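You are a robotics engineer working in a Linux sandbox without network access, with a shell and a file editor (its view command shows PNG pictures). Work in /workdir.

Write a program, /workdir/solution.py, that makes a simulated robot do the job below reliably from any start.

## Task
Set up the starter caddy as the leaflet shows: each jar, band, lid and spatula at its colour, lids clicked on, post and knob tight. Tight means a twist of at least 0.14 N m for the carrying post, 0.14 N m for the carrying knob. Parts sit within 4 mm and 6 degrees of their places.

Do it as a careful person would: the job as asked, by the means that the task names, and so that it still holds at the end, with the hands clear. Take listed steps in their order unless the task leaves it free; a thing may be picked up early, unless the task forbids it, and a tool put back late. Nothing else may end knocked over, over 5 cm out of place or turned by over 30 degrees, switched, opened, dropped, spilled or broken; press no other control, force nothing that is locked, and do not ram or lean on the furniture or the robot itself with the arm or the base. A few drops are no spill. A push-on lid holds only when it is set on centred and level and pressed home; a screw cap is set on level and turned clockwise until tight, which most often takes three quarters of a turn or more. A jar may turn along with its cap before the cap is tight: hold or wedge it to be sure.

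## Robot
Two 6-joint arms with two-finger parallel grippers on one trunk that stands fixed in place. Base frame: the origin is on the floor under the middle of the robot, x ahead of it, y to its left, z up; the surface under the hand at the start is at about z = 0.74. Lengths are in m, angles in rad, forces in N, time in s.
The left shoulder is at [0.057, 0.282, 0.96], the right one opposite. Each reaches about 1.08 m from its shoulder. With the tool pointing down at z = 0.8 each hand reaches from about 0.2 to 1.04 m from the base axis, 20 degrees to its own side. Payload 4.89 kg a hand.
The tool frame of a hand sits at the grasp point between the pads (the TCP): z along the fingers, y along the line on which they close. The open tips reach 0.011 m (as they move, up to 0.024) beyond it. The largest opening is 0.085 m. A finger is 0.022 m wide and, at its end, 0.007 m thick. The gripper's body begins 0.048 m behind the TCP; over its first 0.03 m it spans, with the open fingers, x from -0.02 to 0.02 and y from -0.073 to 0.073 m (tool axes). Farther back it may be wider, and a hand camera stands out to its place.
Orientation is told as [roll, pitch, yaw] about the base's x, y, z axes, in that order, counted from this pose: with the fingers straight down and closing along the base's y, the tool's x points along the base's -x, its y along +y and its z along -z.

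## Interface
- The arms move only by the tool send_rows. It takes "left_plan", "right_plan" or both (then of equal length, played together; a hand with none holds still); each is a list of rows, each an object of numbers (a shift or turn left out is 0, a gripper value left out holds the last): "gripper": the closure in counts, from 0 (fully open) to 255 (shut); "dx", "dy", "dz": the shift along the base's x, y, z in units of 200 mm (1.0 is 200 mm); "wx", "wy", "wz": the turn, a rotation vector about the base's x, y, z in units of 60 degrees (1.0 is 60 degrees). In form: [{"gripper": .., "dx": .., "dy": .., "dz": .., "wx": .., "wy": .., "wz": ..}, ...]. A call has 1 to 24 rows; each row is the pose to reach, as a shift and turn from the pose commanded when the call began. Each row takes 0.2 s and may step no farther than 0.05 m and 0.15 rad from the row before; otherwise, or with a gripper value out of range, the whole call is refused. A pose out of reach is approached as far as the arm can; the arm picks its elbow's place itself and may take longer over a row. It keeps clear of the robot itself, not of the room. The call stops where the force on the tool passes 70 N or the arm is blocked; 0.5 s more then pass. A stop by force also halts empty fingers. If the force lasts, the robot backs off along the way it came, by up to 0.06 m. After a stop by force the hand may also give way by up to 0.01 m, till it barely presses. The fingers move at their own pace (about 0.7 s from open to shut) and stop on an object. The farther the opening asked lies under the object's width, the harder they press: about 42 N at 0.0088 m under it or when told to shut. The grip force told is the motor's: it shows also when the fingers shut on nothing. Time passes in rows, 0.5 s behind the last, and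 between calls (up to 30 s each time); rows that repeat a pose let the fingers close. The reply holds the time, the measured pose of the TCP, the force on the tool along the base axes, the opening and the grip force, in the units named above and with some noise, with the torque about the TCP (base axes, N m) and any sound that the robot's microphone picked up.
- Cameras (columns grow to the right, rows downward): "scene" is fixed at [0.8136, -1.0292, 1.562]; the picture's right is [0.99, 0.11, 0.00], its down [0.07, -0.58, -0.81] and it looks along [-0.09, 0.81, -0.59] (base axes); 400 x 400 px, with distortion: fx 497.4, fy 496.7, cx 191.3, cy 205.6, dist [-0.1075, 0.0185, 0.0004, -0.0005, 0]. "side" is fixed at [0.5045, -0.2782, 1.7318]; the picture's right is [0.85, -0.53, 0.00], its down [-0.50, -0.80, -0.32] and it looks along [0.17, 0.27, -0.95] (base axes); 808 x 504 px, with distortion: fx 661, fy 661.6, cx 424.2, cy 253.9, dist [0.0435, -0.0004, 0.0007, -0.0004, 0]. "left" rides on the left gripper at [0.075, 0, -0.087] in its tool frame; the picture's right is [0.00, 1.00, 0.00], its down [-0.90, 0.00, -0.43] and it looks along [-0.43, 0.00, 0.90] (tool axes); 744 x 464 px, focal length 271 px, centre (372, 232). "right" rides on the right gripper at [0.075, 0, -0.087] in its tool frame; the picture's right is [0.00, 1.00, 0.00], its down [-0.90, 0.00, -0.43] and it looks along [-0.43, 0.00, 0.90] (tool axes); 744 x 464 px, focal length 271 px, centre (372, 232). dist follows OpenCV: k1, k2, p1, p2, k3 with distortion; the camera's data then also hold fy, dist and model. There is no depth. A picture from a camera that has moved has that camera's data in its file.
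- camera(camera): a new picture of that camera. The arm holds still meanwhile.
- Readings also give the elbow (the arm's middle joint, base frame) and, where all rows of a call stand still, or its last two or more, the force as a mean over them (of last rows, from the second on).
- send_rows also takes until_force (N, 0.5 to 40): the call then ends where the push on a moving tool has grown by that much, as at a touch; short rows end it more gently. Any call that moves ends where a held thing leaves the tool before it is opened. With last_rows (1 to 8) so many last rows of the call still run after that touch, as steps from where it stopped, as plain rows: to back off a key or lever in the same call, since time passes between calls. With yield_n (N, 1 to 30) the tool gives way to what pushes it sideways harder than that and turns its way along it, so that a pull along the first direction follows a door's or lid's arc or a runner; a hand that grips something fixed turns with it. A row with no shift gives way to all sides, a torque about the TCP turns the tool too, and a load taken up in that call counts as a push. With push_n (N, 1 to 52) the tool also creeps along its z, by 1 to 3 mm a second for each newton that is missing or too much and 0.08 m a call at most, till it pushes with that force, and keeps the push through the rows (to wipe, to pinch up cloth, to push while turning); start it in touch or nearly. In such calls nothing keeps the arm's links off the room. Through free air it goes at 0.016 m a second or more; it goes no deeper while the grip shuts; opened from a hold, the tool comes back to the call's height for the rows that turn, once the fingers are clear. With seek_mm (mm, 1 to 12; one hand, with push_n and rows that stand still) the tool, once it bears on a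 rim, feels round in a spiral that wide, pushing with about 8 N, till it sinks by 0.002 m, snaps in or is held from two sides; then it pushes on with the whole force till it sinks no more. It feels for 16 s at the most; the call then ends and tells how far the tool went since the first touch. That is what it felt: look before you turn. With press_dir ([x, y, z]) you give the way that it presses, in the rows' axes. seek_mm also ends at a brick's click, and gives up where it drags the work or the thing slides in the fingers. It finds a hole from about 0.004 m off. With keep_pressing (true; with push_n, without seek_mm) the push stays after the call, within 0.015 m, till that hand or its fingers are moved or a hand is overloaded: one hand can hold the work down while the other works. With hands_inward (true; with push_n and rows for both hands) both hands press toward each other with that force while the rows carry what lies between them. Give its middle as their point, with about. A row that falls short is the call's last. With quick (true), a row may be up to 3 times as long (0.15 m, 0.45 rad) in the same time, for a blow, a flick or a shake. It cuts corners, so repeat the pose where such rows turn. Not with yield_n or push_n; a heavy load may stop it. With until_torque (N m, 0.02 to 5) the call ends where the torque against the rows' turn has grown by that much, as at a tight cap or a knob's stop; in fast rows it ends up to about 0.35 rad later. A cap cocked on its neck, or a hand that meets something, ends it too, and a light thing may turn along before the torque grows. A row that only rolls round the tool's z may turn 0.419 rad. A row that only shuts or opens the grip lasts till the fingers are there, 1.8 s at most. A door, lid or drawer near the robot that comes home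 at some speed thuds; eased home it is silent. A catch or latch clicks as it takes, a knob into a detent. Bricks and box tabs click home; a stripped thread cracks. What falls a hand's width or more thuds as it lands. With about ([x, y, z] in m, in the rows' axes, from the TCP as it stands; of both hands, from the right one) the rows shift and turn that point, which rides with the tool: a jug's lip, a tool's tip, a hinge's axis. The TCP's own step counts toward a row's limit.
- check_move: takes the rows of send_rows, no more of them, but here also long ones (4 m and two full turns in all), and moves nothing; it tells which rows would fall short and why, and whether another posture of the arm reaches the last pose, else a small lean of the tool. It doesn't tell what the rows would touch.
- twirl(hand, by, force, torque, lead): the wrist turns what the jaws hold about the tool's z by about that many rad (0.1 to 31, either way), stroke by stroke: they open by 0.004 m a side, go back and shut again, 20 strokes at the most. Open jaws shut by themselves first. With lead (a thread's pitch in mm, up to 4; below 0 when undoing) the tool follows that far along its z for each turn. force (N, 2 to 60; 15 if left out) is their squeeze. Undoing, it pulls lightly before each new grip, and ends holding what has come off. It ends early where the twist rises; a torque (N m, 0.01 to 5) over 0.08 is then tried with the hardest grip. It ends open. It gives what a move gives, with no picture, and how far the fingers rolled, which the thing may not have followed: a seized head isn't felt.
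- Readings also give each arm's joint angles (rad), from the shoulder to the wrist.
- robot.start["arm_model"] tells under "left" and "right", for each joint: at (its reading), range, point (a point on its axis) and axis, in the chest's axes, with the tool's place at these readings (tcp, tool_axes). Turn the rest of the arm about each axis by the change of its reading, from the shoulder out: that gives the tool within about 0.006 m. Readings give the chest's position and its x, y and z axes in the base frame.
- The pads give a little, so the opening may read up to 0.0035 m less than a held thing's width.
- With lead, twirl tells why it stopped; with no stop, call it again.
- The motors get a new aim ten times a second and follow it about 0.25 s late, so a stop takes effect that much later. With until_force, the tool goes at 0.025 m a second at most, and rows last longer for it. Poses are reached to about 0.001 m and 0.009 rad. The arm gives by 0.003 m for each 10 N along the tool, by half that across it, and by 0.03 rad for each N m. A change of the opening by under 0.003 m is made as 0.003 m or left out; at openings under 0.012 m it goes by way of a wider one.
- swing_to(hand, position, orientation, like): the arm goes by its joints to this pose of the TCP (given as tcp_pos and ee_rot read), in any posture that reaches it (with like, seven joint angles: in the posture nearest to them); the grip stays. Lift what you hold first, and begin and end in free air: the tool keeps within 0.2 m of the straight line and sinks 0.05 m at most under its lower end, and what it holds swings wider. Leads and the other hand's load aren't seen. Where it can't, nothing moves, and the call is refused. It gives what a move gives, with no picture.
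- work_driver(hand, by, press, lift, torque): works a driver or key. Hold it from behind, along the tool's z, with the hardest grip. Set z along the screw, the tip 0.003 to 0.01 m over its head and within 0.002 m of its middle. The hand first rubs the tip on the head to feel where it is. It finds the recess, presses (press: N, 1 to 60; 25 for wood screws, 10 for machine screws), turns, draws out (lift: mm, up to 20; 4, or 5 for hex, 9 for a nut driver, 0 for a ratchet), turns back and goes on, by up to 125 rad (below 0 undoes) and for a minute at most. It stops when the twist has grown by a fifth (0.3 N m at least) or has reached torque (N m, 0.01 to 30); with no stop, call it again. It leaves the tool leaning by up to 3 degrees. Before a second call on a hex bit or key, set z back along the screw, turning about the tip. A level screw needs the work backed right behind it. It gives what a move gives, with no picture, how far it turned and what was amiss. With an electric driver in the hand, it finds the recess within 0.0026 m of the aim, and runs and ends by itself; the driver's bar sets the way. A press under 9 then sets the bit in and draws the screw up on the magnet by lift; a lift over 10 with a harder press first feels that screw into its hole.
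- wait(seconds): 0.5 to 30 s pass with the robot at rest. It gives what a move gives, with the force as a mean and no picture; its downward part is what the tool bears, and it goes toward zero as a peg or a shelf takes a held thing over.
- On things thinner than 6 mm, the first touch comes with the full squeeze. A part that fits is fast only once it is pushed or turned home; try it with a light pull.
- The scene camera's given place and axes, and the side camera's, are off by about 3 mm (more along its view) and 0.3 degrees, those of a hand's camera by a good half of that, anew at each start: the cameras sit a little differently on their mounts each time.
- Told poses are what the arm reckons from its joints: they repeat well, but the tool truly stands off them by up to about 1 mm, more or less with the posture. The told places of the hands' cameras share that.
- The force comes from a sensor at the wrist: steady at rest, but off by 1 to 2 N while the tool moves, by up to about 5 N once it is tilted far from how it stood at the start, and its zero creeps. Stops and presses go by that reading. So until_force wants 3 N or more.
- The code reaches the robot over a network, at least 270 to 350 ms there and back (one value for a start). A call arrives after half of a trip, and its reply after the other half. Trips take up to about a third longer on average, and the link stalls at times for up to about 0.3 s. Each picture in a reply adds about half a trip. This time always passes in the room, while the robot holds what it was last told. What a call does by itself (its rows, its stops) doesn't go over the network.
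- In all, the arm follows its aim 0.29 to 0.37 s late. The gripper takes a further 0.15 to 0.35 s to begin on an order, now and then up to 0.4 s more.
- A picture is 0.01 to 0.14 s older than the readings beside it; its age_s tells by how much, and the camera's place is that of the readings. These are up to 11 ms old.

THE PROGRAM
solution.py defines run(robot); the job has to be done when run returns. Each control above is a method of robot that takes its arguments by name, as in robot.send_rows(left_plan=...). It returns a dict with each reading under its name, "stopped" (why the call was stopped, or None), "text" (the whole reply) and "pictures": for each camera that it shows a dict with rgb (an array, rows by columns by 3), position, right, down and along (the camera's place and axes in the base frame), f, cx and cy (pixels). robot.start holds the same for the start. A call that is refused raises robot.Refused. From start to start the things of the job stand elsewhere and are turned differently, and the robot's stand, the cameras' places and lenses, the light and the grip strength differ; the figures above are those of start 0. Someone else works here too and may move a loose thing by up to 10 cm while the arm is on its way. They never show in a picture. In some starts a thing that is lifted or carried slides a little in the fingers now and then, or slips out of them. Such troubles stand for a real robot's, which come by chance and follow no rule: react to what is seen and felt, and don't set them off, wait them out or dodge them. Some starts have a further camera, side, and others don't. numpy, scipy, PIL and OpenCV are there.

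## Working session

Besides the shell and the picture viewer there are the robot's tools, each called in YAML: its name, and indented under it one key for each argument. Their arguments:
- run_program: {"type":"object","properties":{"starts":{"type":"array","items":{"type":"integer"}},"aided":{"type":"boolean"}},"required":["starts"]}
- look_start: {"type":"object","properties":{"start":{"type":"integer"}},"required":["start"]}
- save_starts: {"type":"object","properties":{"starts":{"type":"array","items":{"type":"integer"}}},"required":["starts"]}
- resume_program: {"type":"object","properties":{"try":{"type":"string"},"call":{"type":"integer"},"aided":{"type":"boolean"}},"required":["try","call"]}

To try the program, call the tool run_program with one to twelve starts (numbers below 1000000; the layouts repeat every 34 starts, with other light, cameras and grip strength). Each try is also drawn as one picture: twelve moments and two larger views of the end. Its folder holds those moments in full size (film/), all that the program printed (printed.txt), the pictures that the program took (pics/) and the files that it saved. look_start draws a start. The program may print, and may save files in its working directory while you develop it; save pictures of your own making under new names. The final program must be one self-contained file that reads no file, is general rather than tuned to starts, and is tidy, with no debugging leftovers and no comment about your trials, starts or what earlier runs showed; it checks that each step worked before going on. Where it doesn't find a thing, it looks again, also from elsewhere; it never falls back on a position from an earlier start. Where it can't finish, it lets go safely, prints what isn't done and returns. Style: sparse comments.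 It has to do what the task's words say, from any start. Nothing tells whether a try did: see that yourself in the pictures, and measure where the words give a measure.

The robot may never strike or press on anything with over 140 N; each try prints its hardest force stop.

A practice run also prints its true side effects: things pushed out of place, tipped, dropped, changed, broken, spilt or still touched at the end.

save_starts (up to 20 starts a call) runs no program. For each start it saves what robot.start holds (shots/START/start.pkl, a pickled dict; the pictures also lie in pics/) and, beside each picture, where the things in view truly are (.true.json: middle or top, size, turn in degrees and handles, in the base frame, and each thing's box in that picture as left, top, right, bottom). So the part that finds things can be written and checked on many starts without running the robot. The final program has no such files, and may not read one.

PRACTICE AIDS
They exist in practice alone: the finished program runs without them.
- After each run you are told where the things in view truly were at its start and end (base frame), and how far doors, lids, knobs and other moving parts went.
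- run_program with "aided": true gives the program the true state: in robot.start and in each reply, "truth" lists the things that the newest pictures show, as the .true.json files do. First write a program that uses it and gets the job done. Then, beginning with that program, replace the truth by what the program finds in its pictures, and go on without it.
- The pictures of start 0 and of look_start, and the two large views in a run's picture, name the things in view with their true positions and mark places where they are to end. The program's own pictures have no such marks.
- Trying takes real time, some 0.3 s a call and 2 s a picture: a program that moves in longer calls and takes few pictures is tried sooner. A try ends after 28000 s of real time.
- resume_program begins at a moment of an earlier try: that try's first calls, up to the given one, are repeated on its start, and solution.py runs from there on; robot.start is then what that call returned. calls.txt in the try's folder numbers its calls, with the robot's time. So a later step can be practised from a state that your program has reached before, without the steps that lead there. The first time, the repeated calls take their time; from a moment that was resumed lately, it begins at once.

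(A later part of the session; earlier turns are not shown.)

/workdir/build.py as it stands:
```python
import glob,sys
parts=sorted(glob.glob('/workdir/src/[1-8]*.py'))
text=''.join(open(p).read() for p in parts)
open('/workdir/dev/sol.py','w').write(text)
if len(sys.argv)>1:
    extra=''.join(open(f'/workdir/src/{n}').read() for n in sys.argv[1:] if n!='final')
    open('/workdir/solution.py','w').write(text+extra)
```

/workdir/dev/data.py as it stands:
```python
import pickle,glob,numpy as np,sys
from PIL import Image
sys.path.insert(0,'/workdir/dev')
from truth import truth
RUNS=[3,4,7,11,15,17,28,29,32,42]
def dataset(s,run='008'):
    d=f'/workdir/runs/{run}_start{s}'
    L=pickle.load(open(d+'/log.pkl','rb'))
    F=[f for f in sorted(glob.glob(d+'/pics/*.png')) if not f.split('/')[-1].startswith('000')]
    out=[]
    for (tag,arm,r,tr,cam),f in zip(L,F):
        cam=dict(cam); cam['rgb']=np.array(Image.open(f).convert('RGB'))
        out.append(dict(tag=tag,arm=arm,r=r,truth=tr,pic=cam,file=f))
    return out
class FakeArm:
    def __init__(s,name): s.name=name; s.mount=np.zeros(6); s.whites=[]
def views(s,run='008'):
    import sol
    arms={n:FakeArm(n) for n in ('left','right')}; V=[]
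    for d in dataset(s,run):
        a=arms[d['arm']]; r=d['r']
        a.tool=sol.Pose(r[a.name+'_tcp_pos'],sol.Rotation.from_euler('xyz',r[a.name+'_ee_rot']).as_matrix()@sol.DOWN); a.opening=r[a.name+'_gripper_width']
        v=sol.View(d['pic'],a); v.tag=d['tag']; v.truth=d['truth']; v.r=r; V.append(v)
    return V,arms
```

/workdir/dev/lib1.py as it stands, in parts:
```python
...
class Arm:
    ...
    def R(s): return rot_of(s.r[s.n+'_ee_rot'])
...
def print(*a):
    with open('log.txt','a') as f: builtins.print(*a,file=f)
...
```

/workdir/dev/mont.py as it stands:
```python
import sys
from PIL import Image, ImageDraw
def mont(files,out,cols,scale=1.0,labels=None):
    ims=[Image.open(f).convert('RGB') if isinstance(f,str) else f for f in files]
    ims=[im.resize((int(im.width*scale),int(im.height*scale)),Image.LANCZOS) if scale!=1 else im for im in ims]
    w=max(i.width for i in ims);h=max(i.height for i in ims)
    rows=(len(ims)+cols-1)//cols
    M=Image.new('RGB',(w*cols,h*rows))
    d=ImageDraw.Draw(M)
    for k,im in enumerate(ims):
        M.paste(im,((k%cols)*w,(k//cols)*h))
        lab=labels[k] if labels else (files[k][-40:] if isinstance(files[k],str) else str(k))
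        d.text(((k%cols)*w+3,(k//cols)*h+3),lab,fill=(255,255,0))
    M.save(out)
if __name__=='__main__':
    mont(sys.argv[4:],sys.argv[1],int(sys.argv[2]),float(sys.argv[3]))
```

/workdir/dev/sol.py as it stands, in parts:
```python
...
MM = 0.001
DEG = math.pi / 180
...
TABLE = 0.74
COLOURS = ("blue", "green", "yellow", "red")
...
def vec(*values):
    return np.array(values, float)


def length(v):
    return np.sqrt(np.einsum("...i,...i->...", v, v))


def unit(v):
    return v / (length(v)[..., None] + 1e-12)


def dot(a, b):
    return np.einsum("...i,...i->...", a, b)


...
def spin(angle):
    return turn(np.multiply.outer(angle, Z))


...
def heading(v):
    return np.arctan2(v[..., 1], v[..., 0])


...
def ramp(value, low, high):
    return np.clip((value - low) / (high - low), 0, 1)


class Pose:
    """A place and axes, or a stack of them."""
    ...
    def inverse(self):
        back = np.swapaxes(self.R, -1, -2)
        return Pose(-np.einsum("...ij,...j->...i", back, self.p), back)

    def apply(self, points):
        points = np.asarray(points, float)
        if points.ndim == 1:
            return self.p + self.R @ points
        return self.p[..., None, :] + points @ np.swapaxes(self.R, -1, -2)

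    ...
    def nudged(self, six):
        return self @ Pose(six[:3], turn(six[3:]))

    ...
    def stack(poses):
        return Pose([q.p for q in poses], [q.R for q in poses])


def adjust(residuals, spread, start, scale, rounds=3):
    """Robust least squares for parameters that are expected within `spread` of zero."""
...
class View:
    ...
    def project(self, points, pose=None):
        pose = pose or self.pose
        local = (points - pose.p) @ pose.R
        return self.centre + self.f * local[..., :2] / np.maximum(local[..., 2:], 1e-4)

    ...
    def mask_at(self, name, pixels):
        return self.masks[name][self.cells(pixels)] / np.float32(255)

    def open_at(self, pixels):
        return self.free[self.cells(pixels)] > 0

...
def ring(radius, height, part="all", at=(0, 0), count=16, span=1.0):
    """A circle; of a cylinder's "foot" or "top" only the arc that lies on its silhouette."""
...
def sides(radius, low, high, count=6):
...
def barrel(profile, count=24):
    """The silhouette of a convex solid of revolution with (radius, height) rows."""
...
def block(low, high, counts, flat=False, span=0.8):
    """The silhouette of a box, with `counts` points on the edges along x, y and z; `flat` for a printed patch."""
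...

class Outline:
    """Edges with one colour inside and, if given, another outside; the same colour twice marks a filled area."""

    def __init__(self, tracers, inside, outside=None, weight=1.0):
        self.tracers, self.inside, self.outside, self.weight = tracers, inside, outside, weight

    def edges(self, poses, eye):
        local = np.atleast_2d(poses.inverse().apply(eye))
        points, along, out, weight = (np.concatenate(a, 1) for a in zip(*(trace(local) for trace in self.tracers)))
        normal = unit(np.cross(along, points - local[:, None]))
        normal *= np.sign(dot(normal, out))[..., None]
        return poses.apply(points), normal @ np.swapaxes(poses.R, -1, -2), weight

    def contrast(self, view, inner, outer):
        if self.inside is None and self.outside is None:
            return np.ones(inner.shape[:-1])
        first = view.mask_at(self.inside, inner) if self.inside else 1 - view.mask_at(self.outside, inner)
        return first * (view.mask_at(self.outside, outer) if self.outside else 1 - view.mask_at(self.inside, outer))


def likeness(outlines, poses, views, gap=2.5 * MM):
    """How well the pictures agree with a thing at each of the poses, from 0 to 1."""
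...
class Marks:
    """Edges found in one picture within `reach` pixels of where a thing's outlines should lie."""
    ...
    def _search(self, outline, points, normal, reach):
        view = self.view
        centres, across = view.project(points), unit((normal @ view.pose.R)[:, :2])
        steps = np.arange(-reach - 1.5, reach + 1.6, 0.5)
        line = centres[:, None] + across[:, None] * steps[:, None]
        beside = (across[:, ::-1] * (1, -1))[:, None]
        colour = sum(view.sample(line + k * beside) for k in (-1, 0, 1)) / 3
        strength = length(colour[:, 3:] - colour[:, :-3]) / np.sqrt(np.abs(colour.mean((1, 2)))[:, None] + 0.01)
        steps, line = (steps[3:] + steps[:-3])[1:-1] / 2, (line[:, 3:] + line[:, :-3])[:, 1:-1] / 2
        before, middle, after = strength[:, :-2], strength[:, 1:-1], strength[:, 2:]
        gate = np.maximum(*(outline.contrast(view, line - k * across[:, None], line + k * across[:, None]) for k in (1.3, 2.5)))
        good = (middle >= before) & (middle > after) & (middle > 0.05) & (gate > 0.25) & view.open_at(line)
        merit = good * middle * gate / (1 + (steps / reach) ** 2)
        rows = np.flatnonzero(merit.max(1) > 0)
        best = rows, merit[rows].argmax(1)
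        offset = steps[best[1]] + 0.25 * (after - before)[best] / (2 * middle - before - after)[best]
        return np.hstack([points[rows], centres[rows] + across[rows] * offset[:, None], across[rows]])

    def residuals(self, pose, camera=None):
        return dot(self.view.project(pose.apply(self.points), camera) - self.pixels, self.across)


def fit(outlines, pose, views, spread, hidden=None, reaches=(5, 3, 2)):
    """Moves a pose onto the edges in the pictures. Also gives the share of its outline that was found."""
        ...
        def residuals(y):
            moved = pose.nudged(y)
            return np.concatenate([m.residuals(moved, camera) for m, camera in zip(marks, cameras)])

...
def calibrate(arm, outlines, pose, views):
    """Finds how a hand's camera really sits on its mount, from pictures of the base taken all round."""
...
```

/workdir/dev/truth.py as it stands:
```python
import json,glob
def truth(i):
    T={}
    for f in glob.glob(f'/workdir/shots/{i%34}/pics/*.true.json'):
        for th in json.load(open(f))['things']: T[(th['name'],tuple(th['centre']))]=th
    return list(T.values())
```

```bash
cd /workdir; python - <<'E'
p='src/25_outline.py';s=open(p).read()
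s=s.replace("""        if self.inside is None and self.outside is None:
            return np.ones(inner.shape[:-1])
""","""        if self.inside is None and self.outside is None:
            first, second = view.linear[view.cells(inner)], view.linear[view.cells(outer)]
            return ramp(length(first - second) / length(first + second), 0.03, 0.15)
""")
s=s.replace("""        gate = np.maximum(*(outline.contrast(view, line - k * across[:, None], line + k * across[:, None]) for k in (1.3, 2.5)))
""","""        gate = np.maximum(*(outline.contrast(view, line - k * across[:, None], line + k * across[:, None])
                            for k in (1.3, 2.5)))
""")
s=s.replace('''class Outline:''','''def spots(*points):
    points = np.array(points, float)
    return lambda eye: (points + 0 * eye[:, None], 0 * (points + eye[:, None]), X, np.ones((len(eye), len(points))))


def on_axis(low, high, count=5):
    return spots(*np.linspace(low, high, count)[:, None] * Z)


class Outline:''').replace("0 * (points + eye[:, None]), X, np.ones((len(eye), len(points))))","""*np.zeros((2, len(eye), len(points), 3)),
                        np.ones((len(eye), len(points))))""")
open(p,'w').write(s)
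E
cat > src/30_parts.py <<'E'


# ---------------------------------------------------------------- the kit
# Each thing has its origin at its foot and z along its axis.

BASE_TOP, FLOOR_OF_HOLES, RACK_TOP = 0.026, 0.006, 0.032
CORNERS = {"blue": vec(1, -1), "green": vec(-1, -1), "yellow": vec(1, 1), "red": vec(-1, 1)}
WELL, SPATULA_HOLE, PEN_HOLE, THERMOMETER_HOLE = vec(0.05, 0.042), vec(0.103, 0.042), vec(0, 0.062), vec(0, -0.062)
KNOB_PROFILE = [(0.015 * math.sqrt(1 - (t / 0.0185) ** 2), 0.014 + t) for t in np.linspace(-0.014, 0.014, 11)]


class Part:
    """A thing with its looks, its solid form as (radius or half sizes, low, high) rows, and its last known pose."""

    def __init__(self, kind, colour, solids, outlines):
        self.kind, self.colour, self.solids, self.outlines = kind, colour, solids, outlines
        self.name = f"{colour} {kind}" if colour else kind
        self.height = max(high for _, _, high in solids)
        self.radius = max(np.max(size) for size, _, _ in solids)
        self.pose = None

    def distance(self, points):
        local = (points - self.pose.p) @ self.pose.R
        best = np.inf
        for size, low, high in self.solids:
            up = np.abs(local[..., 2] - (low + high) / 2) - (high - low) / 2
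            if np.ndim(size):
                gaps = np.abs(local[..., :2]) - size
                out = length(np.maximum(gaps, 0)) + np.minimum(gaps.max(-1), 0)
            else:
                out = length(local[..., :2]) - size
            best = np.minimum(best, np.hypot(np.maximum(out, 0), np.maximum(up, 0)) + np.minimum(np.maximum(out, up), 0))
        return best


def cylinder(radius, low, high, count=12):
    return [ring(radius, low, "foot", count=count), ring(radius, high, "top", count=count), sides(radius, low, high, 2)]


def make_base():
    labels = [Outline([block((*np.minimum(s * (0.024, 0.0725), s * (0.112, 0.0855)), BASE_TOP),
                             (*np.maximum(s * (0.024, 0.0725), s * (0.112, 0.0855)), BASE_TOP), (8, 2, 0), flat=True)], colour)
              for colour, s in CORNERS.items()]
    wells = [ring(0.0272, BASE_TOP, at=s * WELL, count=20) for s in CORNERS.values()]
    holes = [ring(0.006, BASE_TOP, at=s * SPATULA_HOLE, count=10) for s in CORNERS.values()]
    holes += [ring(0.007, BASE_TOP, at=PEN_HOLE, count=10), ring(0.003, BASE_TOP, at=THERMOMETER_HOLE, count=6)]
    rim = block((-0.12, -0.088, 0), (0.12, 0.088, BASE_TOP), (10, 8, 0), span=0.95)
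    return Part("base", None, [((0.12, 0.088), 0, BASE_TOP), (0.004, 0, 0.04)],
                labels + [Outline([rim], None, "plain"), Outline(wells, None, weight=0), Outline(holes, None, weight=0)])


def make_rack():
    rim = block((-0.025, -0.155, 0), (0.025, 0.155, RACK_TOP), (3, 14, 1), span=0.9)
    return Part("rack", None, [((0.025, 0.155), 0, RACK_TOP)], [Outline([rim], "brown", "plain")])


def make_jar(colour):
    sleeve = [ring(0.02625, 0, "foot"), sides(0.02625, 0.003, 0.038, 4)]
    return Part("jar", colour, [(0.02625, 0, 0.04), (0.024, 0.04, 0.078)],
                [Outline(sleeve, colour, weight=2), Outline([ring(0.024, 0.04, "foot", span=0.8)], None, colour),
                 Outline([on_axis(0.045, 0.06, 3)], "dough", "dough")])


def make_band(colour):
    hole = [ring(0.025, 0.012, "foot", count=8, span=0.7), ring(0.025, 0, "top", count=8, span=0.7)]
    return Part("band", colour, [(0.029, 0, 0.012)], [Outline(cylinder(0.029, 0, 0.012), colour), Outline(hole, None, colour)])


def make_lid(colour):
    return Part("lid", colour, [(0.0275, 0, 0.016)],
                [Outline(cylinder(0.0275, 0, 0.016), colour, weight=2), Outline([on_axis(0.004, 0.014, 3)], colour, colour)])


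def make_knob():
    return Part("knob", None, [(0.015, 0, 0.028)],
                [Outline([barrel(KNOB_PROFILE)], "brown", weight=2), Outline([on_axis(0.006, 0.022, 3)], "brown", "brown"),
                 Outline([barrel(KNOB_PROFILE)], "brown", "plain")])


def make_post():
    return Part("post", None, [(0.011, 0, 0.124), (0.004, 0.124, 0.136)],
                [Outline([sides(0.011, 0.03, 0.122, 12), ring(0.011, 0.124, "top", count=8)], "brown"),
                 Outline([on_axis(0.04, 0.11)], "brown", "brown")])


def make_spatula(colour):
    blade = block((-0.011, -0.003, 0.098), (0.011, 0.003, 0.132), (3, 1, 5))
    return Part("spatula", colour, [(0.00525, 0, 0.096), ((0.011, 0.003), 0.09, 0.132)],
                [Outline([blade], colour, weight=0), Outline([sides(0.00525, 0.03, 0.088, 8)], None, weight=0),
                 Outline([on_axis(0.102, 0.126)], colour, colour, 2), Outline([on_axis(0.04, 0.08)], "wood", "wood")])


def make_pen():
    return Part("pen", None, [(0.00625, 0, 0.084), (0.007, 0.084, 0.128)],
                [Outline([sides(0.007, 0.086, 0.126, 8), ring(0.007, 0.128, "top", count=6)], "dark"),
                 Outline([sides(0.00625, 0.03, 0.082, 8)], None, weight=0.5),
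                 Outline([on_axis(0.09, 0.12)], "dark", "dark"), Outline([on_axis(0.04, 0.075)], "plain", "plain")])


def make_thermometer():
    return Part("thermometer", None, [(0.0025, 0, 0.1), (0.018, 0.1, 0.11)],
                [Outline(cylinder(0.018, 0.1, 0.11), None), Outline([sides(0.0025, 0.01, 0.085, 12)], None)])
E
cat > src/35_find.py <<'E'


# ---------------------------------------------------------------- finding things

WORK_AREA = vec(0.2, -0.62), vec(1.2, 0.62)
ON_TABLE = vec(0.01, 0.01, 0, 0, 0, 0.1)


def grid(low, high, step, height=TABLE):
    xs, ys = np.arange(low[0], high[0] + 1e-6, step), np.arange(low[1], high[1] + 1e-6, step)
    return np.stack([*np.meshgrid(xs, ys), np.full((len(ys), len(xs)), height)], -1)


def coverage(views, mask, points):
    """How much the pictures show of one colour at these points."""
    total, seen = 0, 0.3
    for view in views:
        pixels = view.project(points)
        shown = view.open_at(pixels)
        total, seen = total + shown * view.mask_at(mask, pixels), seen + shown
    return total / seen


def promising(views, mask, cells, heights, size=1, most=2500, least=0.08):
    """The cells of a grid above which the pictures show the most of a colour."""
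    share = cv2.blur(np.mean([coverage(views, mask, cells + h * Z) for h in heights], 0), (size, size)).ravel()
    best = np.argsort(-share)[:most]
    return cells.reshape(-1, 3)[best[share[best] > least]]


def crossed(places, rotations):
    return Pose(np.repeat(places, len(rotations), 0), np.tile(rotations, (len(places), 1, 1)))


def best_of(part, poses, views, gap=2.5 * MM):
    if not len(poses.p):
        return None, 0.0
    scores = np.concatenate([likeness(part.outlines, poses[k:k + 2000], views, gap) for k in range(0, len(poses.p), 2000)])
    return poses[scores.argmax()], scores.max()


def around(pose, span, step, turns=(0.0,)):
    places = grid(pose.p - span, pose.p + span, step, pose.p[2]).reshape(-1, 3)
    return crossed(places, spin(np.array(turns)) @ pose.R)


def find_base(base, views, area=WORK_AREA):
    places = promising(views, "wood", grid(*area, 8 * MM), [BASE_TOP], size=21, most=50)
    pose, score = best_of(base, crossed(places, spin(np.arange(0, 360, 5) * DEG)), views, 5 * MM)
    if pose:
        pose, score = best_of(base, around(pose, 8 * MM, 2 * MM, np.arange(-4, 5) * DEG), views)
    return pose, score
E
python build.py; cat > /tmp/t.py <<'E'
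import sys,time;sys.path.insert(0,'dev')
from data import *
from sol import *
NAMES=dict(rye='red',wheat='yellow',spelt='green',barley='blue')
for s in RUNS[:5]:
    V,arms=views(s); T=truth(s)
    b=[t for t in T if 'base' in t['name']][0]
    base=make_base(); t=time.time()
    P,sc=find_base(base,[v for v in V if v.tag=='survey'])
    print(s,'base',np.round((P.p[:2]-b['centre'][:2])*1e3,1),round(heading(P.R[:,0])/DEG-b['yaw'],1),round(sc,2),round(time.time()-t,2))
    for n,a in arms.items(): q=calibrate(a,base.outlines,P,[v for v in V if v.arm is a and v.tag=='calib'])
    cells=grid(*WORK_AREA,4*MM); t=time.time()
    def rep(part,pose,sc):
        f,ql=fit(part.outlines,pose,V,ON_TABLE)
        d=min(T,key=lambda t:length(f.p[:2]-t['centre'][:2])); e=(f.p[:2]-d['centre'][:2])*1e3
        return f"{part.name} {sc:.2f} q{ql:.2f} "+(f"{d['name'][-6:]} {e[0]:.1f},{e[1]:.1f}" if length(e)<15 else f"at {f.p[0]:.3f},{f.p[1]:.3f}")
    for c in COLOURS:
        pl=promising(V,c,cells,[0.008],size=13)
        out=[rep(p,*best_of(p,Pose(pl),V)) for p in (make_jar(c),make_band(c),make_lid(c))]
        p=make_spatula(c); pl=promising(V,c,cells+FLOOR_OF_HOLES*Z,[0.105,0.125],most=300)
        print('   ',' | '.join(out+[rep(p,*best_of(p,Pose(pl),V))]))
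    p=make_knob(); print('   ',rep(p,*best_of(p,Pose(promising(V,'brown',cells,[0.014],size=3,most=99999,least=0.5)),V)),round(time.time()-t,1))
E
python /tmp/t.py
```

```text
3 base [-1. -3.] -0.0 0.57 0.96
    blue jar 0.65 q0.60 er jar -0.3,-2.3 | blue band 0.80 q0.71 l band -0.7,-1.1 | blue lid 0.65 q0.47 at 0.824,-0.383 | blue spatula 0.89 q0.56 patula 0.5,-1.5
    green jar 0.72 q0.70 er jar -0.5,-1.6 | green band 0.77 q0.73 l band -1.8,-1.0 | green lid 0.80 q0.49 at 0.330,0.107 | green spatula 0.90 q0.47 patula 0.4,-1.1
    yellow jar 0.76 q0.61 er jar -0.2,-3.4 | yellow band 0.52 q0.55 l band -0.0,-0.6 | yellow lid 0.54 q0.36 at 0.480,0.247 | yellow spatula 0.83 q0.62 patula 0.5,-0.7
    red jar 0.62 q0.60 er jar -0.1,-1.2 | red band 0.59 q0.63 l band -0.4,-0.7 | red lid 0.66 q0.51 ar lid -0.9,-2.4 | red spatula 0.87 q0.58 patula -0.0,-1.3
    knob 0.57 q0.36 at 0.694,0.192 12.5
4 base [-1. -1.] -0.0 0.52 0.88
    blue jar 0.65 q0.63 er jar -0.5,-0.6 | blue band 0.73 q0.73 l band -0.3,0.7 | blue lid 0.80 q0.67 at 0.823,-0.379 | blue spatula 0.79 q0.49 patula 1.8,-1.5
    green jar 0.76 q0.74 er jar 0.7,-1.0 | green band 0.63 q0.72 l band -1.2,1.1 | green lid 0.56 q0.38 at 0.368,0.091 | green spatula 0.82 q0.47 patula 0.1,0.8
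    yellow jar 0.68 q0.63 er jar -0.1,-0.4 | yellow band 0.35 q0.39 l band -0.3,1.8 | yellow lid 0.71 q0.49 at 0.528,0.275 | yellow spatula 0.82 q0.59 patula 0.5,-0.3
    red jar 0.50 q0.45 er jar 0.3,0.4 | red band 0.44 q0.54 l band 0.1,1.9 | red lid 0.73 q0.62 ar lid -0.3,-0.6 | red spatula 0.82 q0.56 patula 1.1,-0.3
    knob 0.56 q0.35 at 0.760,0.108 12.1
7 base [5. 4.] 0.0 0.4 0.88
    blue jar 0.68 q0.57 er jar 1.6,0.4 | blue band 0.64 q0.71 l band -1.2,0.0 | blue lid 0.80 q0.51 at 0.380,0.289 | blue spatula 0.85 q0.52 patula -0.8,-0.2
    green jar 0.76 q0.54 er jar 1.8,0.7 | green band 0.66 q0.74 l band -1.1,-0.4 | green lid 0.47 q0.55 at 0.966,-0.081 | green spatula 0.92 q0.52 patula 0.2,-0.0
    yellow jar 0.60 q0.55 er jar 1.8,-0.4 | yellow band 0.42 q0.46 l band -0.7,1.1 | yellow lid 0.73 q0.66 at 0.476,0.342 | yellow spatula 0.87 q0.70 patula 0.4,-0.9
    red jar 0.47 q0.44 er jar 0.6,-0.9 | red band 0.42 q0.63 l band -0.2,0.9 | red lid 0.69 q0.64 ar lid 0.4,-1.6 | red spatula 0.84 q0.49 patula -0.7,0.7
    knob 0.72 q0.37 at 0.774,0.173 12.9
11 base [1. 0.] -0.0 0.52 0.9
    blue jar 0.62 q0.78 er jar -0.3,-0.5 | blue band 0.76 q0.80 l band 0.3,1.4 | blue lid 0.78 q0.73 at 0.710,0.339 | blue spatula 0.84 q0.54 patula 1.0,0.9
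    green jar 0.63 q0.68 er jar -0.3,-0.2 | green band 0.70 q0.84 l band 0.1,2.0 | green lid 0.80 q0.68 at 0.562,0.343 | green spatula 0.81 q0.58 patula 1.9,-0.5
    yellow jar 0.72 q0.64 er jar -0.5,1.3 | yellow band 0.60 q0.58 l band 1.4,0.7 | yellow lid 0.77 q0.79 at 0.724,0.253 | yellow spatula 0.93 q0.58 patula 0.7,0.3
    red jar 0.63 q0.60 er jar 0.1,-0.9 | red band 0.59 q0.67 l band 1.1,1.4 | red lid 0.57 q0.70 ar lid -1.7,-0.6 | red spatula 0.80 q0.44 patula 1.3,0.4
    knob 0.62 q0.42 at 0.952,0.078 11.4
15 base [-2.  2.] -0.0 0.48 0.91
    blue jar 0.78 q0.81 er jar -0.0,-0.4 | blue band 0.84 q0.77 l band -0.2,1.1 | blue lid 0.65 q0.48 at 0.373,0.114 | blue spatula 0.91 q0.56 patula 0.7,-0.1
    green jar 0.75 q0.79 er jar 0.1,-0.1 | green band 0.73 q0.83 l band -0.2,0.9 | green lid 0.83 q0.58 at 0.287,0.059 | green spatula 0.93 q0.59 patula 0.2,-0.2
    yellow jar 0.84 q0.74 er jar -0.4,-0.8 | yellow band 0.47 q0.59 l band 0.5,1.5 | yellow lid 0.82 q0.71 at 0.460,0.214 | yellow spatula 0.91 q0.60 patula 0.8,-0.4
    red jar 0.78 q0.77 er jar 1.1,0.7 | red band 0.54 q0.73 l band -0.1,1.7 | red lid 0.72 q0.63 ar lid 0.0,-1.5 | red spatula 0.88 q0.59 patula 1.1,0.6
    knob 0.61 q0.40 at 0.789,0.048 11.2
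```

```bash
cd /workdir; cat > dev/show.py <<'E'
import numpy as np,cv2
from PIL import Image,ImageDraw
from mont import mont
def crop(v,part,pose=None,half=None,size=290,marks=True,reach=3):
    import sol
    pose=pose or part.pose
    c=v.project(pose.apply([0,0,part.height/2]))
    P=np.vstack([v.project(o.edges(pose,v.pose.p)[0][0]) for o in part.outlines])
    c=(P.min(0)+P.max(0))/2
    half=half or max(15,(P.max(0)-P.min(0)).max()/2+8); k=size/(2*half)
    M=np.array([[k,0,size/2-k*c[0]],[0,k,size/2-k*c[1]]])
    im=Image.fromarray(cv2.warpAffine(v.rgb,M,(size,size),flags=cv2.INTER_CUBIC)); d=ImageDraw.Draw(im)
    for o in part.outlines:
        p,n,w=o.edges(pose,v.pose.p)
        for q in v.project(p[0][w[0]>0.3]):
            u=M@[*q,1]; d.ellipse([u[0]-1,u[1]-1,u[0]+1,u[1]+1],fill=(0,255,255))
    if marks:
        for q in sol.Marks(part.outlines,pose,v,reach).pixels:
            u=M@[*q,1]; d.point([(u[0],u[1]),(u[0]+1,u[1]),(u[0],u[1]+1),(u[0]+1,u[1]+1)],fill=(255,0,255))
    return im
def best_views(V,pose,n,h=0.0):
    ok=[v for v in V if v.open_at(v.project(pose.p+[0,0,h]))]
    return sorted(ok,key=lambda v:np.linalg.norm(v.pose.p-pose.p))[:n]
E
cat > /tmp/t.py <<'E'
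import sys,time;sys.path.insert(0,'dev')
from data import *
from sol import *
from show import *
V,arms=views(0,'007'); T=truth(0)
base=make_base(); P,sc=find_base(base,[v for v in V if v.tag=='survey'])
for n,a in arms.items(): q=calibrate(a,base.outlines,P,[v for v in V if v.arm is a and v.tag=='calib'])
cells=grid(*WORK_AREA,4*MM); ims=[]
def sizes(part,pose,vs):
    out=[]
    for o in part.outlines:
        if o.inside and o.inside==o.outside: continue
        for tr in o.tracers:
            r=[]
            for v in vs:
                m=Marks([Outline([tr],o.inside,o.outside)],pose,v,3)
                r+=list(-m.residuals(pose)*length(pose.apply(m.points)-v.pose.p)/v.f*1e3)
            out.append(np.round(np.percentile(r,[25,50,75]),1).tolist() if r else None)
    print(part.name,out)
def one(p,vs,pl):
    pose,sc=best_of(p,Pose(pl),vs); f,ql=fit(p.outlines,pose,vs,ON_TABLE); sizes(p,f,vs)
    ims.extend(crop(v,p,f) for v in best_views(vs,f,2))
L=V[:10]; R=V[24:34]
one(make_jar('green'),L,promising(L,'green',cells,[0.008],size=13))
one(make_jar('red'),L,promising(L,'red',cells,[0.008],size=13))
one(make_lid('yellow'),L,promising(L,'yellow',cells,[0.008],size=13))
one(make_lid('red'),L,promising(L,'red',cells,[0.008],size=13))
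one(make_band('green'),R,promising(R,'green',cells,[0.008],size=13))
one(make_band('red'),R,promising(R,'red',cells,[0.008],size=13))
one(make_band('yellow'),R,promising(R,'yellow',cells,[0.008],size=13))
one(make_knob(),R,promising(R,'brown',cells,[0.014],size=3,most=99999,least=0.5))
one(make_spatula('red'),R,promising(R,'red',cells+FLOOR_OF_HOLES*Z,[0.105,0.125],most=300))
p=make_pen();one(p,R,promising(R,'dark',cells+FLOOR_OF_HOLES*Z,[0.095,0.12],most=9000))
mont(ims,'/tmp/a.png',5)
E
python /tmp/t.py
```

```text
green jar [[0.2, 0.4, 0.6], [-0.7, -0.2, 0.2], [-0.8, -0.2, 0.6]]
red jar [[-0.2, 0.1, 0.7], [-1.2, -0.3, 0.2], [-0.7, 0.2, 0.9]]
yellow lid [[-0.9, -0.1, 0.6], [-2.9, -2.2, -1.3], [-1.0, -0.4, 0.5]]
red lid [[-0.8, 0.1, 0.5], [-2.5, -1.3, -0.6], [-1.0, -0.2, -0.1]]
green band [[-0.8, -0.2, 0.8], [-2.4, -1.2, -0.6], [-1.1, -0.3, 0.5], [-0.2, 0.5, 1.5], [-1.9, -0.7, 0.1]]
red band [[-0.9, -0.3, 0.5], [-2.0, -1.1, -0.3], [-1.3, -0.7, 0.2], [-0.3, 0.3, 1.1], [-1.3, -0.6, 0.0]]
yellow band [[-0.9, -0.3, 0.7], [-2.8, -1.5, -0.9], [-1.9, -1.1, -0.2], [0.1, 1.4, 3.8], [-1.2, -0.5, 0.0]]
knob [[-0.2, 0.8, 2.9], [-0.3, 0.8, 2.6]]
red spatula [[-0.5, 2.5, 4.4], [-0.7, 0.1, 0.5]]
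pen [[-0.6, 0.1, 0.3], [-3.7, -2.4, -1.2], [-0.3, 0.2, 0.8]]
```

View /tmp/a.png

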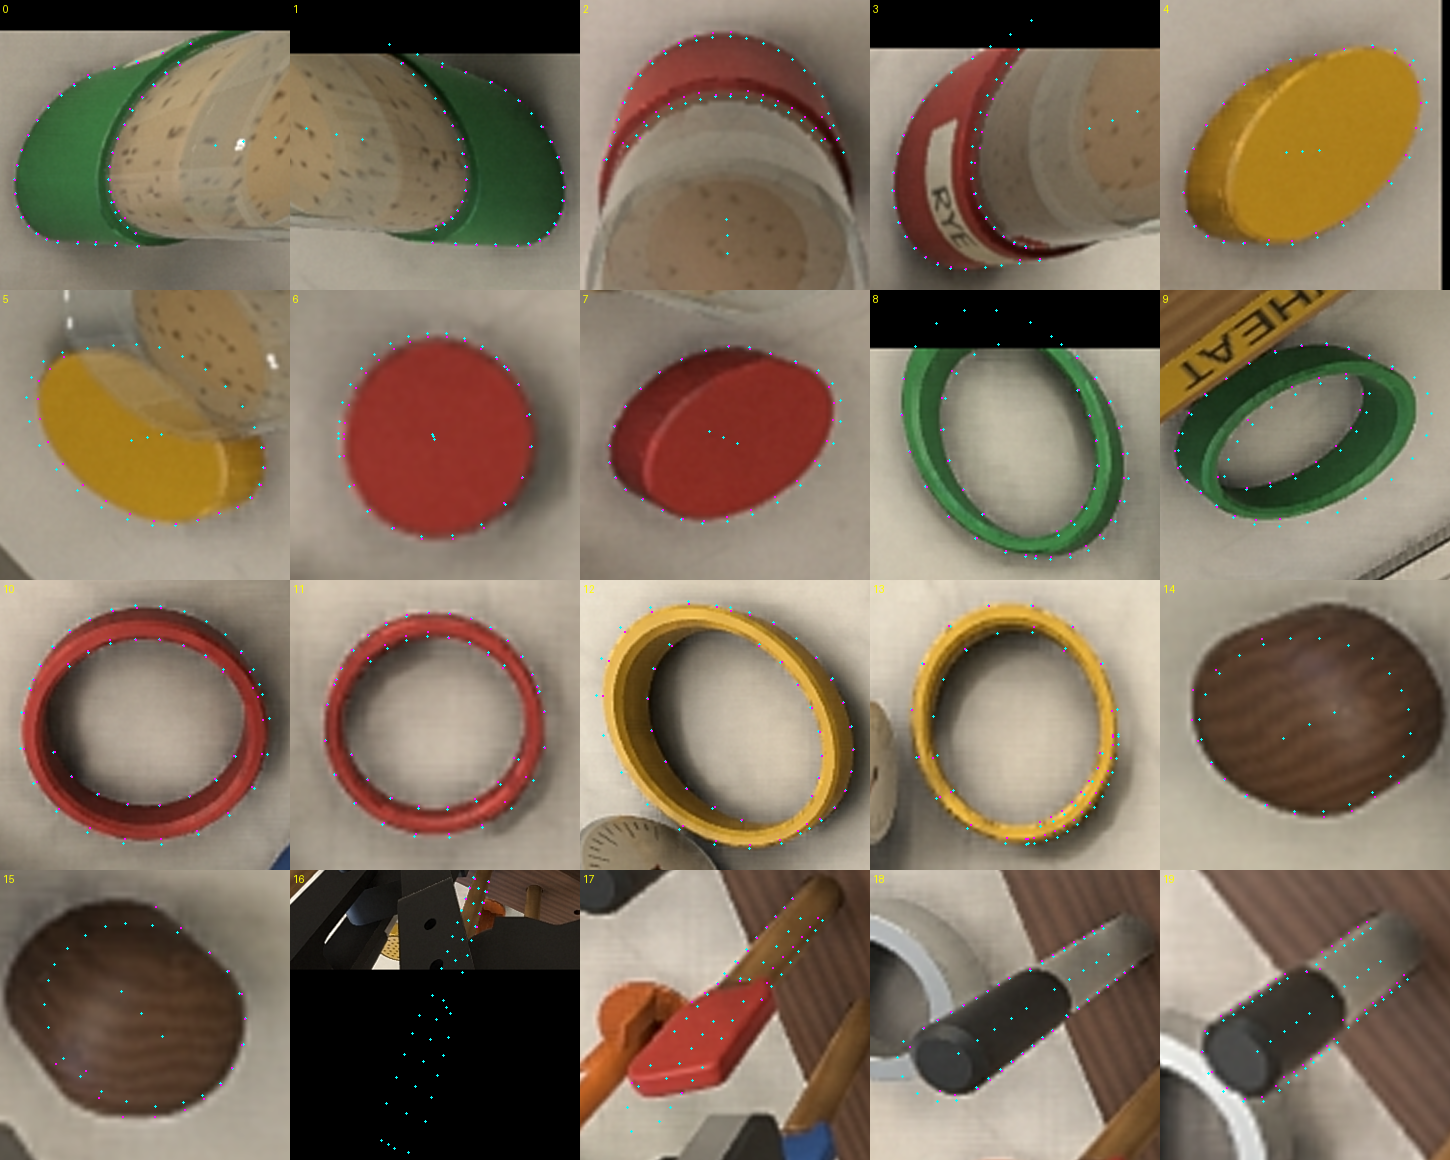

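```bash
cd /workdir; cat > dev/shapefit.py <<'E'
import sys;sys.path.insert(0,'/workdir/dev')
from sol import *
def shapefit(factory,p0,inst,spread=ON_TABLE,reaches=(6,4,3,2,2),sp=3.0):
    """inst: list of [pose, views, colour]; params in mm"""
    p=np.array(p0,float); free=np.flatnonzero(spread)
    for reach in reaches:
        obs=[]
        for i,(pose,vs,c) in enumerate(inst):
            for k,o in enumerate(factory(p*MM,c)):
                for v in vs:
                    m=Marks([o],pose,v,reach)
                    if len(m.points):
                        P=o.edges(pose,v.pose.p)[0][0]
                        idx=length(pose.apply(m.points)[:,None]-P).argmin(1)
                        obs.append((i,k,v,v.pose,idx,m.pixels,m.across))
        n=len(p)
        def poses(x):
            out=[]
            for i,(pose,_,_) in enumerate(inst):
                six=np.zeros(6); six[free]=x[n+i*len(free):n+(i+1)*len(free)]; out.append(pose.nudged(six))
            return out
        def res(x):
            Ps=poses(x); O=[factory(p*MM+x[:n],c) for _,_,c in inst]
            return np.concatenate([dot(v.project(O[i][k].edges(Ps[i],cam.p)[0][0][idx],cam)-px,ac) for i,k,v,cam,idx,px,ac in obs])
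        x=adjust(res,np.concatenate([np.full(n,sp*MM)]+[spread[free]]*len(inst)),np.zeros(n+len(free)*len(inst)),reach/3,2)
        r=res(x)
        for it,q in zip(inst,poses(x)): it[0]=q
        p=p+x[:n]*1e3
    print(np.round(p,2).tolist(),'n',len(r),'med|r|',round(np.median(np.abs(r)),2))
    return p
E
cat > /tmp/t.py <<'E'
import sys,time;sys.path.insert(0,'dev')
from data import *
from shapefit import *
from show import *
I={k:[] for k in ('knob','lid','band','jar','spat','rack','pen','post')}
cells=grid(*WORK_AREA,4*MM)
for s in (15,29):
    V,arms=views(s); T=truth(s)
    base=make_base(); P,sc=find_base(base,[v for v in V if v.tag=='survey'])
    for n,a in arms.items(): q=calibrate(a,base.outlines,P,[v for v in V if v.arm is a and v.tag=='calib'])
    L=V[:7];R=V[7:]
    near=cells[(length(cells[...,:2]-q.p[:2])<0.3)][None]
    def one(p,vs,pl,key):
        pose,sc=best_of(p,Pose(pl),vs); I[key].append([pose,best_views(vs,pose,4),p.colour])
    one(make_knob(),R,promising(R,'brown',near,[0.014],most=9999,least=.5),'knob')
    for c in ('red','green'):
        one(make_lid(c),L,promising(L,c,cells,[0.008],size=13),'lid')
        one(make_band(c),R,promising(R,c,cells,[0.008],size=13),'band')
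        one(make_jar(c),L,promising(L,c,cells,[0.008],size=13),'jar')
    sp={}
    for c in COLOURS:
        p=make_spatula(c); sp[c]=best_of(p,Pose(promising(R,c,cells+FLOOR_OF_HOLES*Z,[0.105,0.125],most=300)),R)[0].p
    e=unit(sp['yellow']-sp['green']); Rr=spin(heading(e)-math.pi/2)
    vs=lambda p:best_views(R,p,4,0.1)
    for c in COLOURS: p=Pose(sp[c],Rr); I['spat'].append([p,vs(p),c])
    I['rack'].append([Pose(sp['blue']-0.006*Z+0.005*e,Rr),R,None])
    p=Pose(sp['blue']-0.084*e,Rr); I['pen'].append([p,vs(p),None]); p=Pose(sp['blue']+0.132*e,Rr); I['post'].append([p,vs(p),None])
def knob(p,c): return [Outline([barrel([(p[0]-(p[0]-(p[2] if t<0 else p[3]))*t*t,p[1]*(1+t)/2) for t in np.linspace(-1,1,15)],32)],'brown')]
shapefit(knob,[17,30,12,12],I['knob'])
def lid(p,c): return [Outline([ring(p[0],0,'foot'),ring(p[1],.016,'top'),sides(p[2],.002,.014,2)],c)]
shapefit(lid,[27.5,26.5,27.5],I['lid'])
def band(p,c): return [Outline([ring(p[0],0,'foot'),ring(p[1],.012,'top'),sides(p[2],.002,.01,2)],c),Outline([ring(p[3],0.012,"foot",count=8,span=0.6),ring(p[4],0,"top",count=8,span=0.6)],None,c)]
shapefit(band,[28.5,28,29,25,25],I['band'])
def jar(p,c): return [Outline([ring(p[0],0,'foot'),sides(p[1],.002,.038,5)],c),Outline([ring(p[2],p[3],"foot",span=0.8)],None,c)]
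shapefit(jar,[26.2,26.2,24,40],I['jar'])
def spat(p,c): return [Outline([block((-p[0],-p[1],.1),(p[0],p[1],p[2]),(3,1,5))],c),Outline([sides(p[3],.03,.088,8)],None)]
shapefit(spat,[11,3,132,5.2],I['spat'],vec(.01,.01,0,0,0,.2))
def rack(p,c): return [Outline([block((-p[0],-p[1],0),(p[0],p[1],p[2]),(3,14,1),span=.9)],'brown','plain')]
shapefit(rack,[25,155,32],I['rack'],reaches=(10,8,6,4,3,2))
def pen(p,c): return [Outline([sides(p[0],.086,.126,8),ring(p[0],p[1],'top',count=6)],'dark'),Outline([sides(p[2],.03,.082,8)],None)]
shapefit(pen,[7,127,6.2],I['pen'])
def post(p,c): return [Outline([sides(p[0],.03,.12,12),ring(p[0],p[1],'top',count=8)],'brown')]
shapefit(post,[11,124],I['post'])
for k in range(2):
    r=I['rack'][k][0].inverse()
    print([np.round(r.apply(it[0].p)[:2]*1e3,1).tolist() for it in I['spat'][4*k:4*k+4]+[I['pen'][k],I['post'][k]]],[round(heading((r@it[0]).R[:,0])/DEG,1) for it in I['spat'][4*k:4*k+4]])
E
python /tmp/t.py
```

```text
[17.21, 31.51, 16.69, 5.97] n 256 med|r| 0.14
[27.27, 25.82, 27.13] n 401 med|r| 0.37
[29.13, 27.44, 29.06, 26.51, 24.34] n 781 med|r| 0.28
[26.48, 26.17, 21.84, 36.74] n 604 med|r| 0.18
[9.42, 3.07, 127.16, 5.57] n 646 med|r| 0.25
[28.79, 152.09, 29.91] n 211 med|r| 0.25
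[7.09, 122.01, 6.72] n 141 med|r| 0.2
[10.82, 122.1] n 187 med|r| 0.13
[[1.1, -3.9], [2.4, -130.7], [1.1, 80.4], [1.2, -46.0], [1.7, -88.2], [0.6, 128.1]] [np.float64(-0.8), np.float64(-0.8), np.float64(-2.5), np.float64(0.1)]
[[2.0, -3.2], [1.1, -130.2], [0.9, 80.7], [0.9, -47.6], [1.2, -88.5], [0.5, 128.4]] [np.float64(-0.3), np.float64(0.2), np.float64(-3.7), np.float64(7.5)]
```

```bash
cd /workdir; cat >> /tmp/t.py <<'E'
print({(t['name'],tuple(t['size']),tuple(t['foot_top_z'])) for t in V[-1].truth+V[-5].truth})
def pen2(p,c): return [Outline([sides(p[0],.086,.118,8),ring(p[0],p[1],'top',count=6)],'dark'),Outline([sides(p[2],.03,.078,8)],None),Outline([ring(p[0],p[3],'foot',count=6,span=.7)],'dark'),Outline([ring(p[4],p[5],count=12)],None)]
shapefit(pen2,[7,123,6.2,82,5.5,125],I['pen'])
ims=[]
class Q: pass
for key,f,p,i in (('knob',knob,[17.2,31.5,16.7,6],0),('knob',knob,[17.2,31.5,16.7,6],1),('pen',pen,[7,122,6.7],0),('spat',spat,[9.4,3,127,5.5],1),('spat',spat,[9.4,3,127,5.5],3),('rack',rack,[28.8,152,30],0)):
    pose,vs,c=I[key][i]; q=Q(); q.outlines=f(np.array(p)*MM,c); q.height=0.03
    ims+=[crop(v,q,pose,size=360) for v in vs[:2]]
mont(ims,'/tmp/a.png',4)
E
python /tmp/t.py | tail -2
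```

```text
{('rye starter jar', (0.053, 0.053, 0.078), (0.74, 0.818)), ('jar lid', (0.055, 0.055, 0.016), (0.74, 0.756)), ('jar spatula', (0.022, 0.011, 0.132), (0.746, 0.878)), ('level band', (0.058, 0.058, 0.012), (0.74, 0.752)), ('spelt starter jar', (0.053, 0.053, 0.078), (0.74, 0.818)), ('barley starter jar', (0.053, 0.053, 0.078), (0.74, 0.818)), ('wheat starter jar', (0.053, 0.053, 0.078), (0.74, 0.818)), ('marker pen', (0.014, 0.014, 0.128), (0.746, 0.874)), ('caddy base', (0.24, 0.176, 0.04), (0.74, 0.78)), ('long thermometer', (0.036, 0.036, 0.11), (0.745, 0.857))}
[7.14, 121.13, 6.72, 82.45, 5.56, 125.2] n 208 med|r| 0.24
```

View /tmp/a.png

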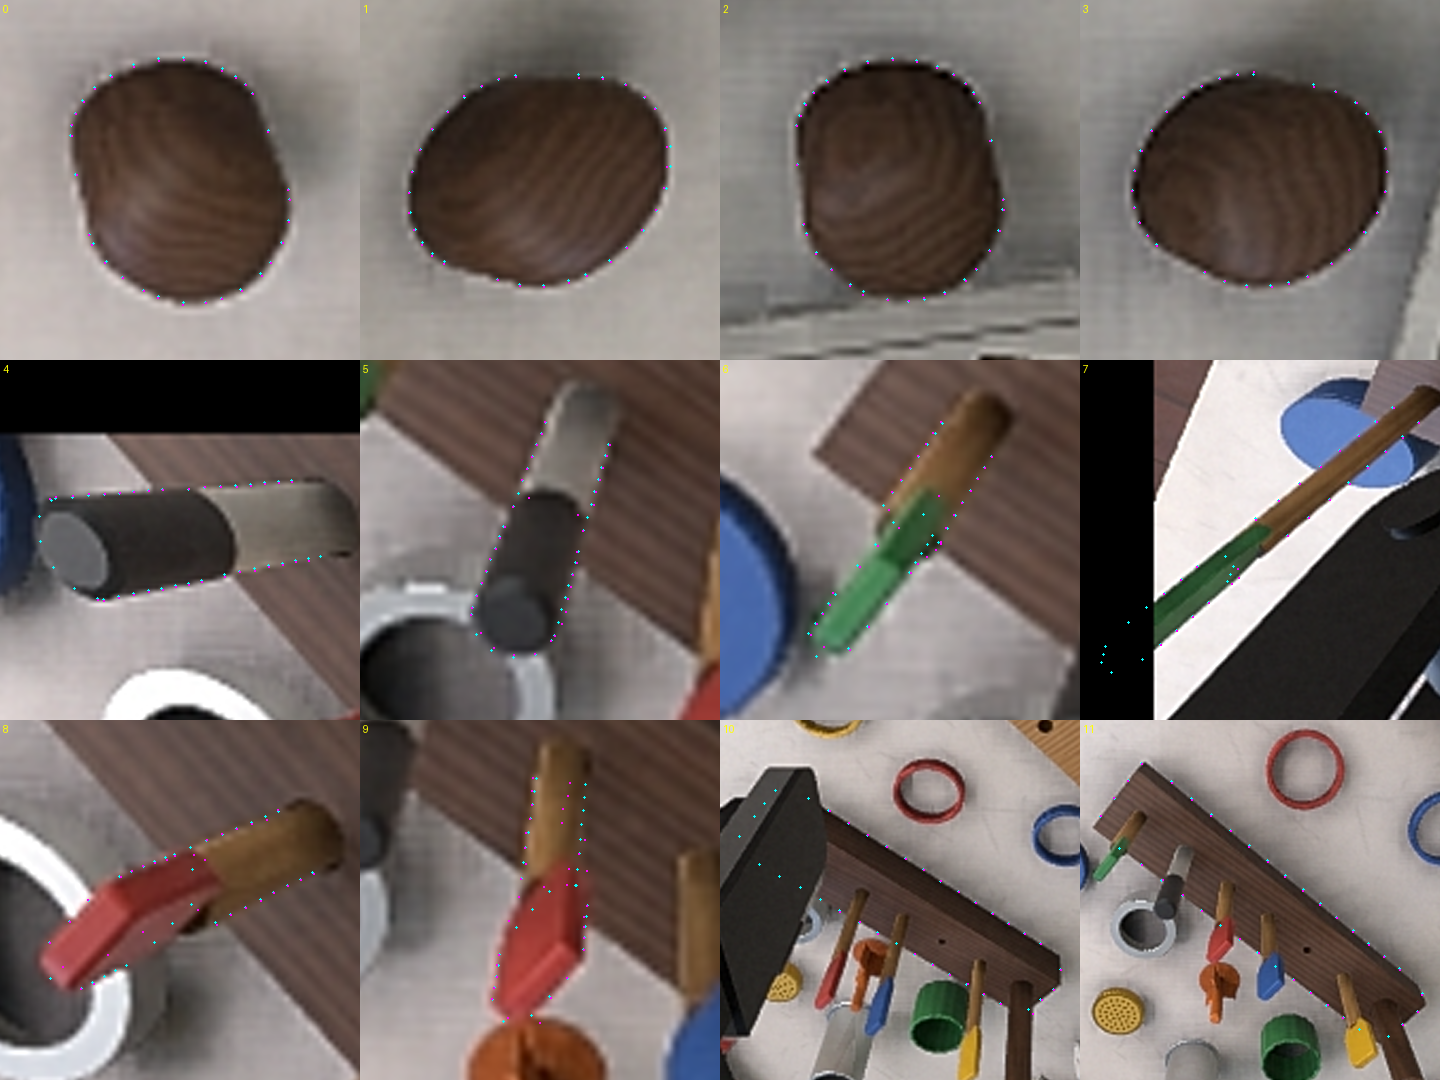

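```bash
cd /workdir; python - <<'E'
s=open('/tmp/t.py').read()
s=s[:s.index('def knob(p,c)')]+'''
def knob(p,c): return [Outline([barrel([(p[0],0),(p[1],.006),(p[2],.013),(p[3],.019),(p[4],.024),(p[5],.028),(p[6],p[7])],32)],'brown')]
shapefit(knob,[16.7,17,17.2,16.7,14,10.5,6,31.5],I['knob'],sp=1)
def spat(p,c): return [Outline([block((-p[0],-p[1],.1),(p[0],p[1],.126),(0,0,6)),block((-p[4],-p[1],.05),(p[4],p[1],p[2]),(3,0,0))],c),Outline([sides(p[3],.03,.088,8)],None)]
shapefit(spat,[10.5,2,131,5.2,8],I['spat'],vec(.01,.01,0,0,0,.2),reaches=(4,3,3,2,2))
def lid(p,c): return [Outline([ring(p[0],0,'foot'),ring(p[1],p[3],'top'),sides(p[2],.002,.013,2)],c)]
shapefit(lid,[27.5,26.5,27.5,15],I['lid'])
def band(p,c): return [Outline([ring(p[0],p[5],'foot'),ring(p[1],p[6],'top'),sides(p[2],.002,.01,2)],c),Outline([ring(p[3],p[7],"foot",count=8,span=0.6),ring(p[4],p[8],"top",count=8,span=0.6)],None,c)]
shapefit(band,[29,29,29,25,25,0,10.5,10.5,0],I['band'],sp=1)
for k in range(2):
    r=I['spat'][4*k][0].inverse()
    print([np.round(r.apply(it[0].p)[:2]*1e3,1).tolist() for it in I['spat'][4*k:4*k+4]],[round(heading((r@it[0]).R[:,0])/DEG,1) for it in I['spat'][4*k:4*k+4]])
'''
open('/tmp/t.py','w').write(s)
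E
python /tmp/t.py; cat > /tmp/t2.py <<'E'
import sys,time;sys.path.insert(0,'dev')
from data import *
from sol import *
from show import *
ims=[];lab=[]
for s in RUNS:
    V,arms=views(s); T=truth(s)
    t=[t for t in T if 'thermo' in t['name']][0]
    if t['tilt']<45: continue
    c=np.array(t['centre']); print(s,t['centre'],t['yaw'],t['tilt'],t['foot_top_z'])
    for v in best_views(V,Pose(c),3):
        u=v.project(c); im=Image.fromarray(v.rgb).crop((u[0]-70,u[1]-70,u[0]+70,u[1]+70)).resize((245,245),Image.BICUBIC); ims.append(im); lab.append(f'{s} {v.tag}')
mont(ims,'/tmp/a.png',6,labels=lab)
E
python /tmp/t2.py
```

```text
[16.7, 16.91, 17.04, 16.95, 13.93, 10.7, 6.0, 31.5] n 256 med|r| 0.13
[9.74, 2.85, 128.51, 5.56, 7.68] n 616 med|r| 0.22
[27.98, 27.35, 27.42, 13.16] n 399 med|r| 0.2
[29.18, 29.01, 29.07, 24.85, 24.03, -0.88, 8.76, 8.88, -0.34] n 786 med|r| 0.18
[[0.0, 0.0], [4.1, -126.8], [-2.0, 84.3], [1.0, -42.1]] [np.float64(0.0), np.float64(1.0), np.float64(-1.2), np.float64(2.0)]
[[0.0, 0.0], [0.7, -126.9], [-1.8, 84.2], [0.6, -43.4]] [np.float64(0.0), np.float64(0.0), np.float64(-1.4), np.float64(11.4)]
3 [1.035, -0.125, 0.75] 111.0 81 [0.724, 0.777]
4 [0.8, 0.075, 0.75] 14.0 81 [0.724, 0.777]
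7 [0.695, -0.197, 0.75] -120.0 81 [0.724, 0.777]
11 [0.938, -0.029, 0.75] 164.0 81 [0.724, 0.777]
15 [1.038, -0.035, 0.75] -7.0 81 [0.724, 0.777]
17 [0.837, 0.199, 0.75] 151.0 81 [0.724, 0.777]
28 [0.827, 0.064, 0.755] -106.0 87 [0.73, 0.779]
32 [0.721, -0.193, 0.75] -90.0 81 [0.724, 0.777]
42 [1.028, -0.04, 0.75] 47.0 81 [0.724, 0.777]
```

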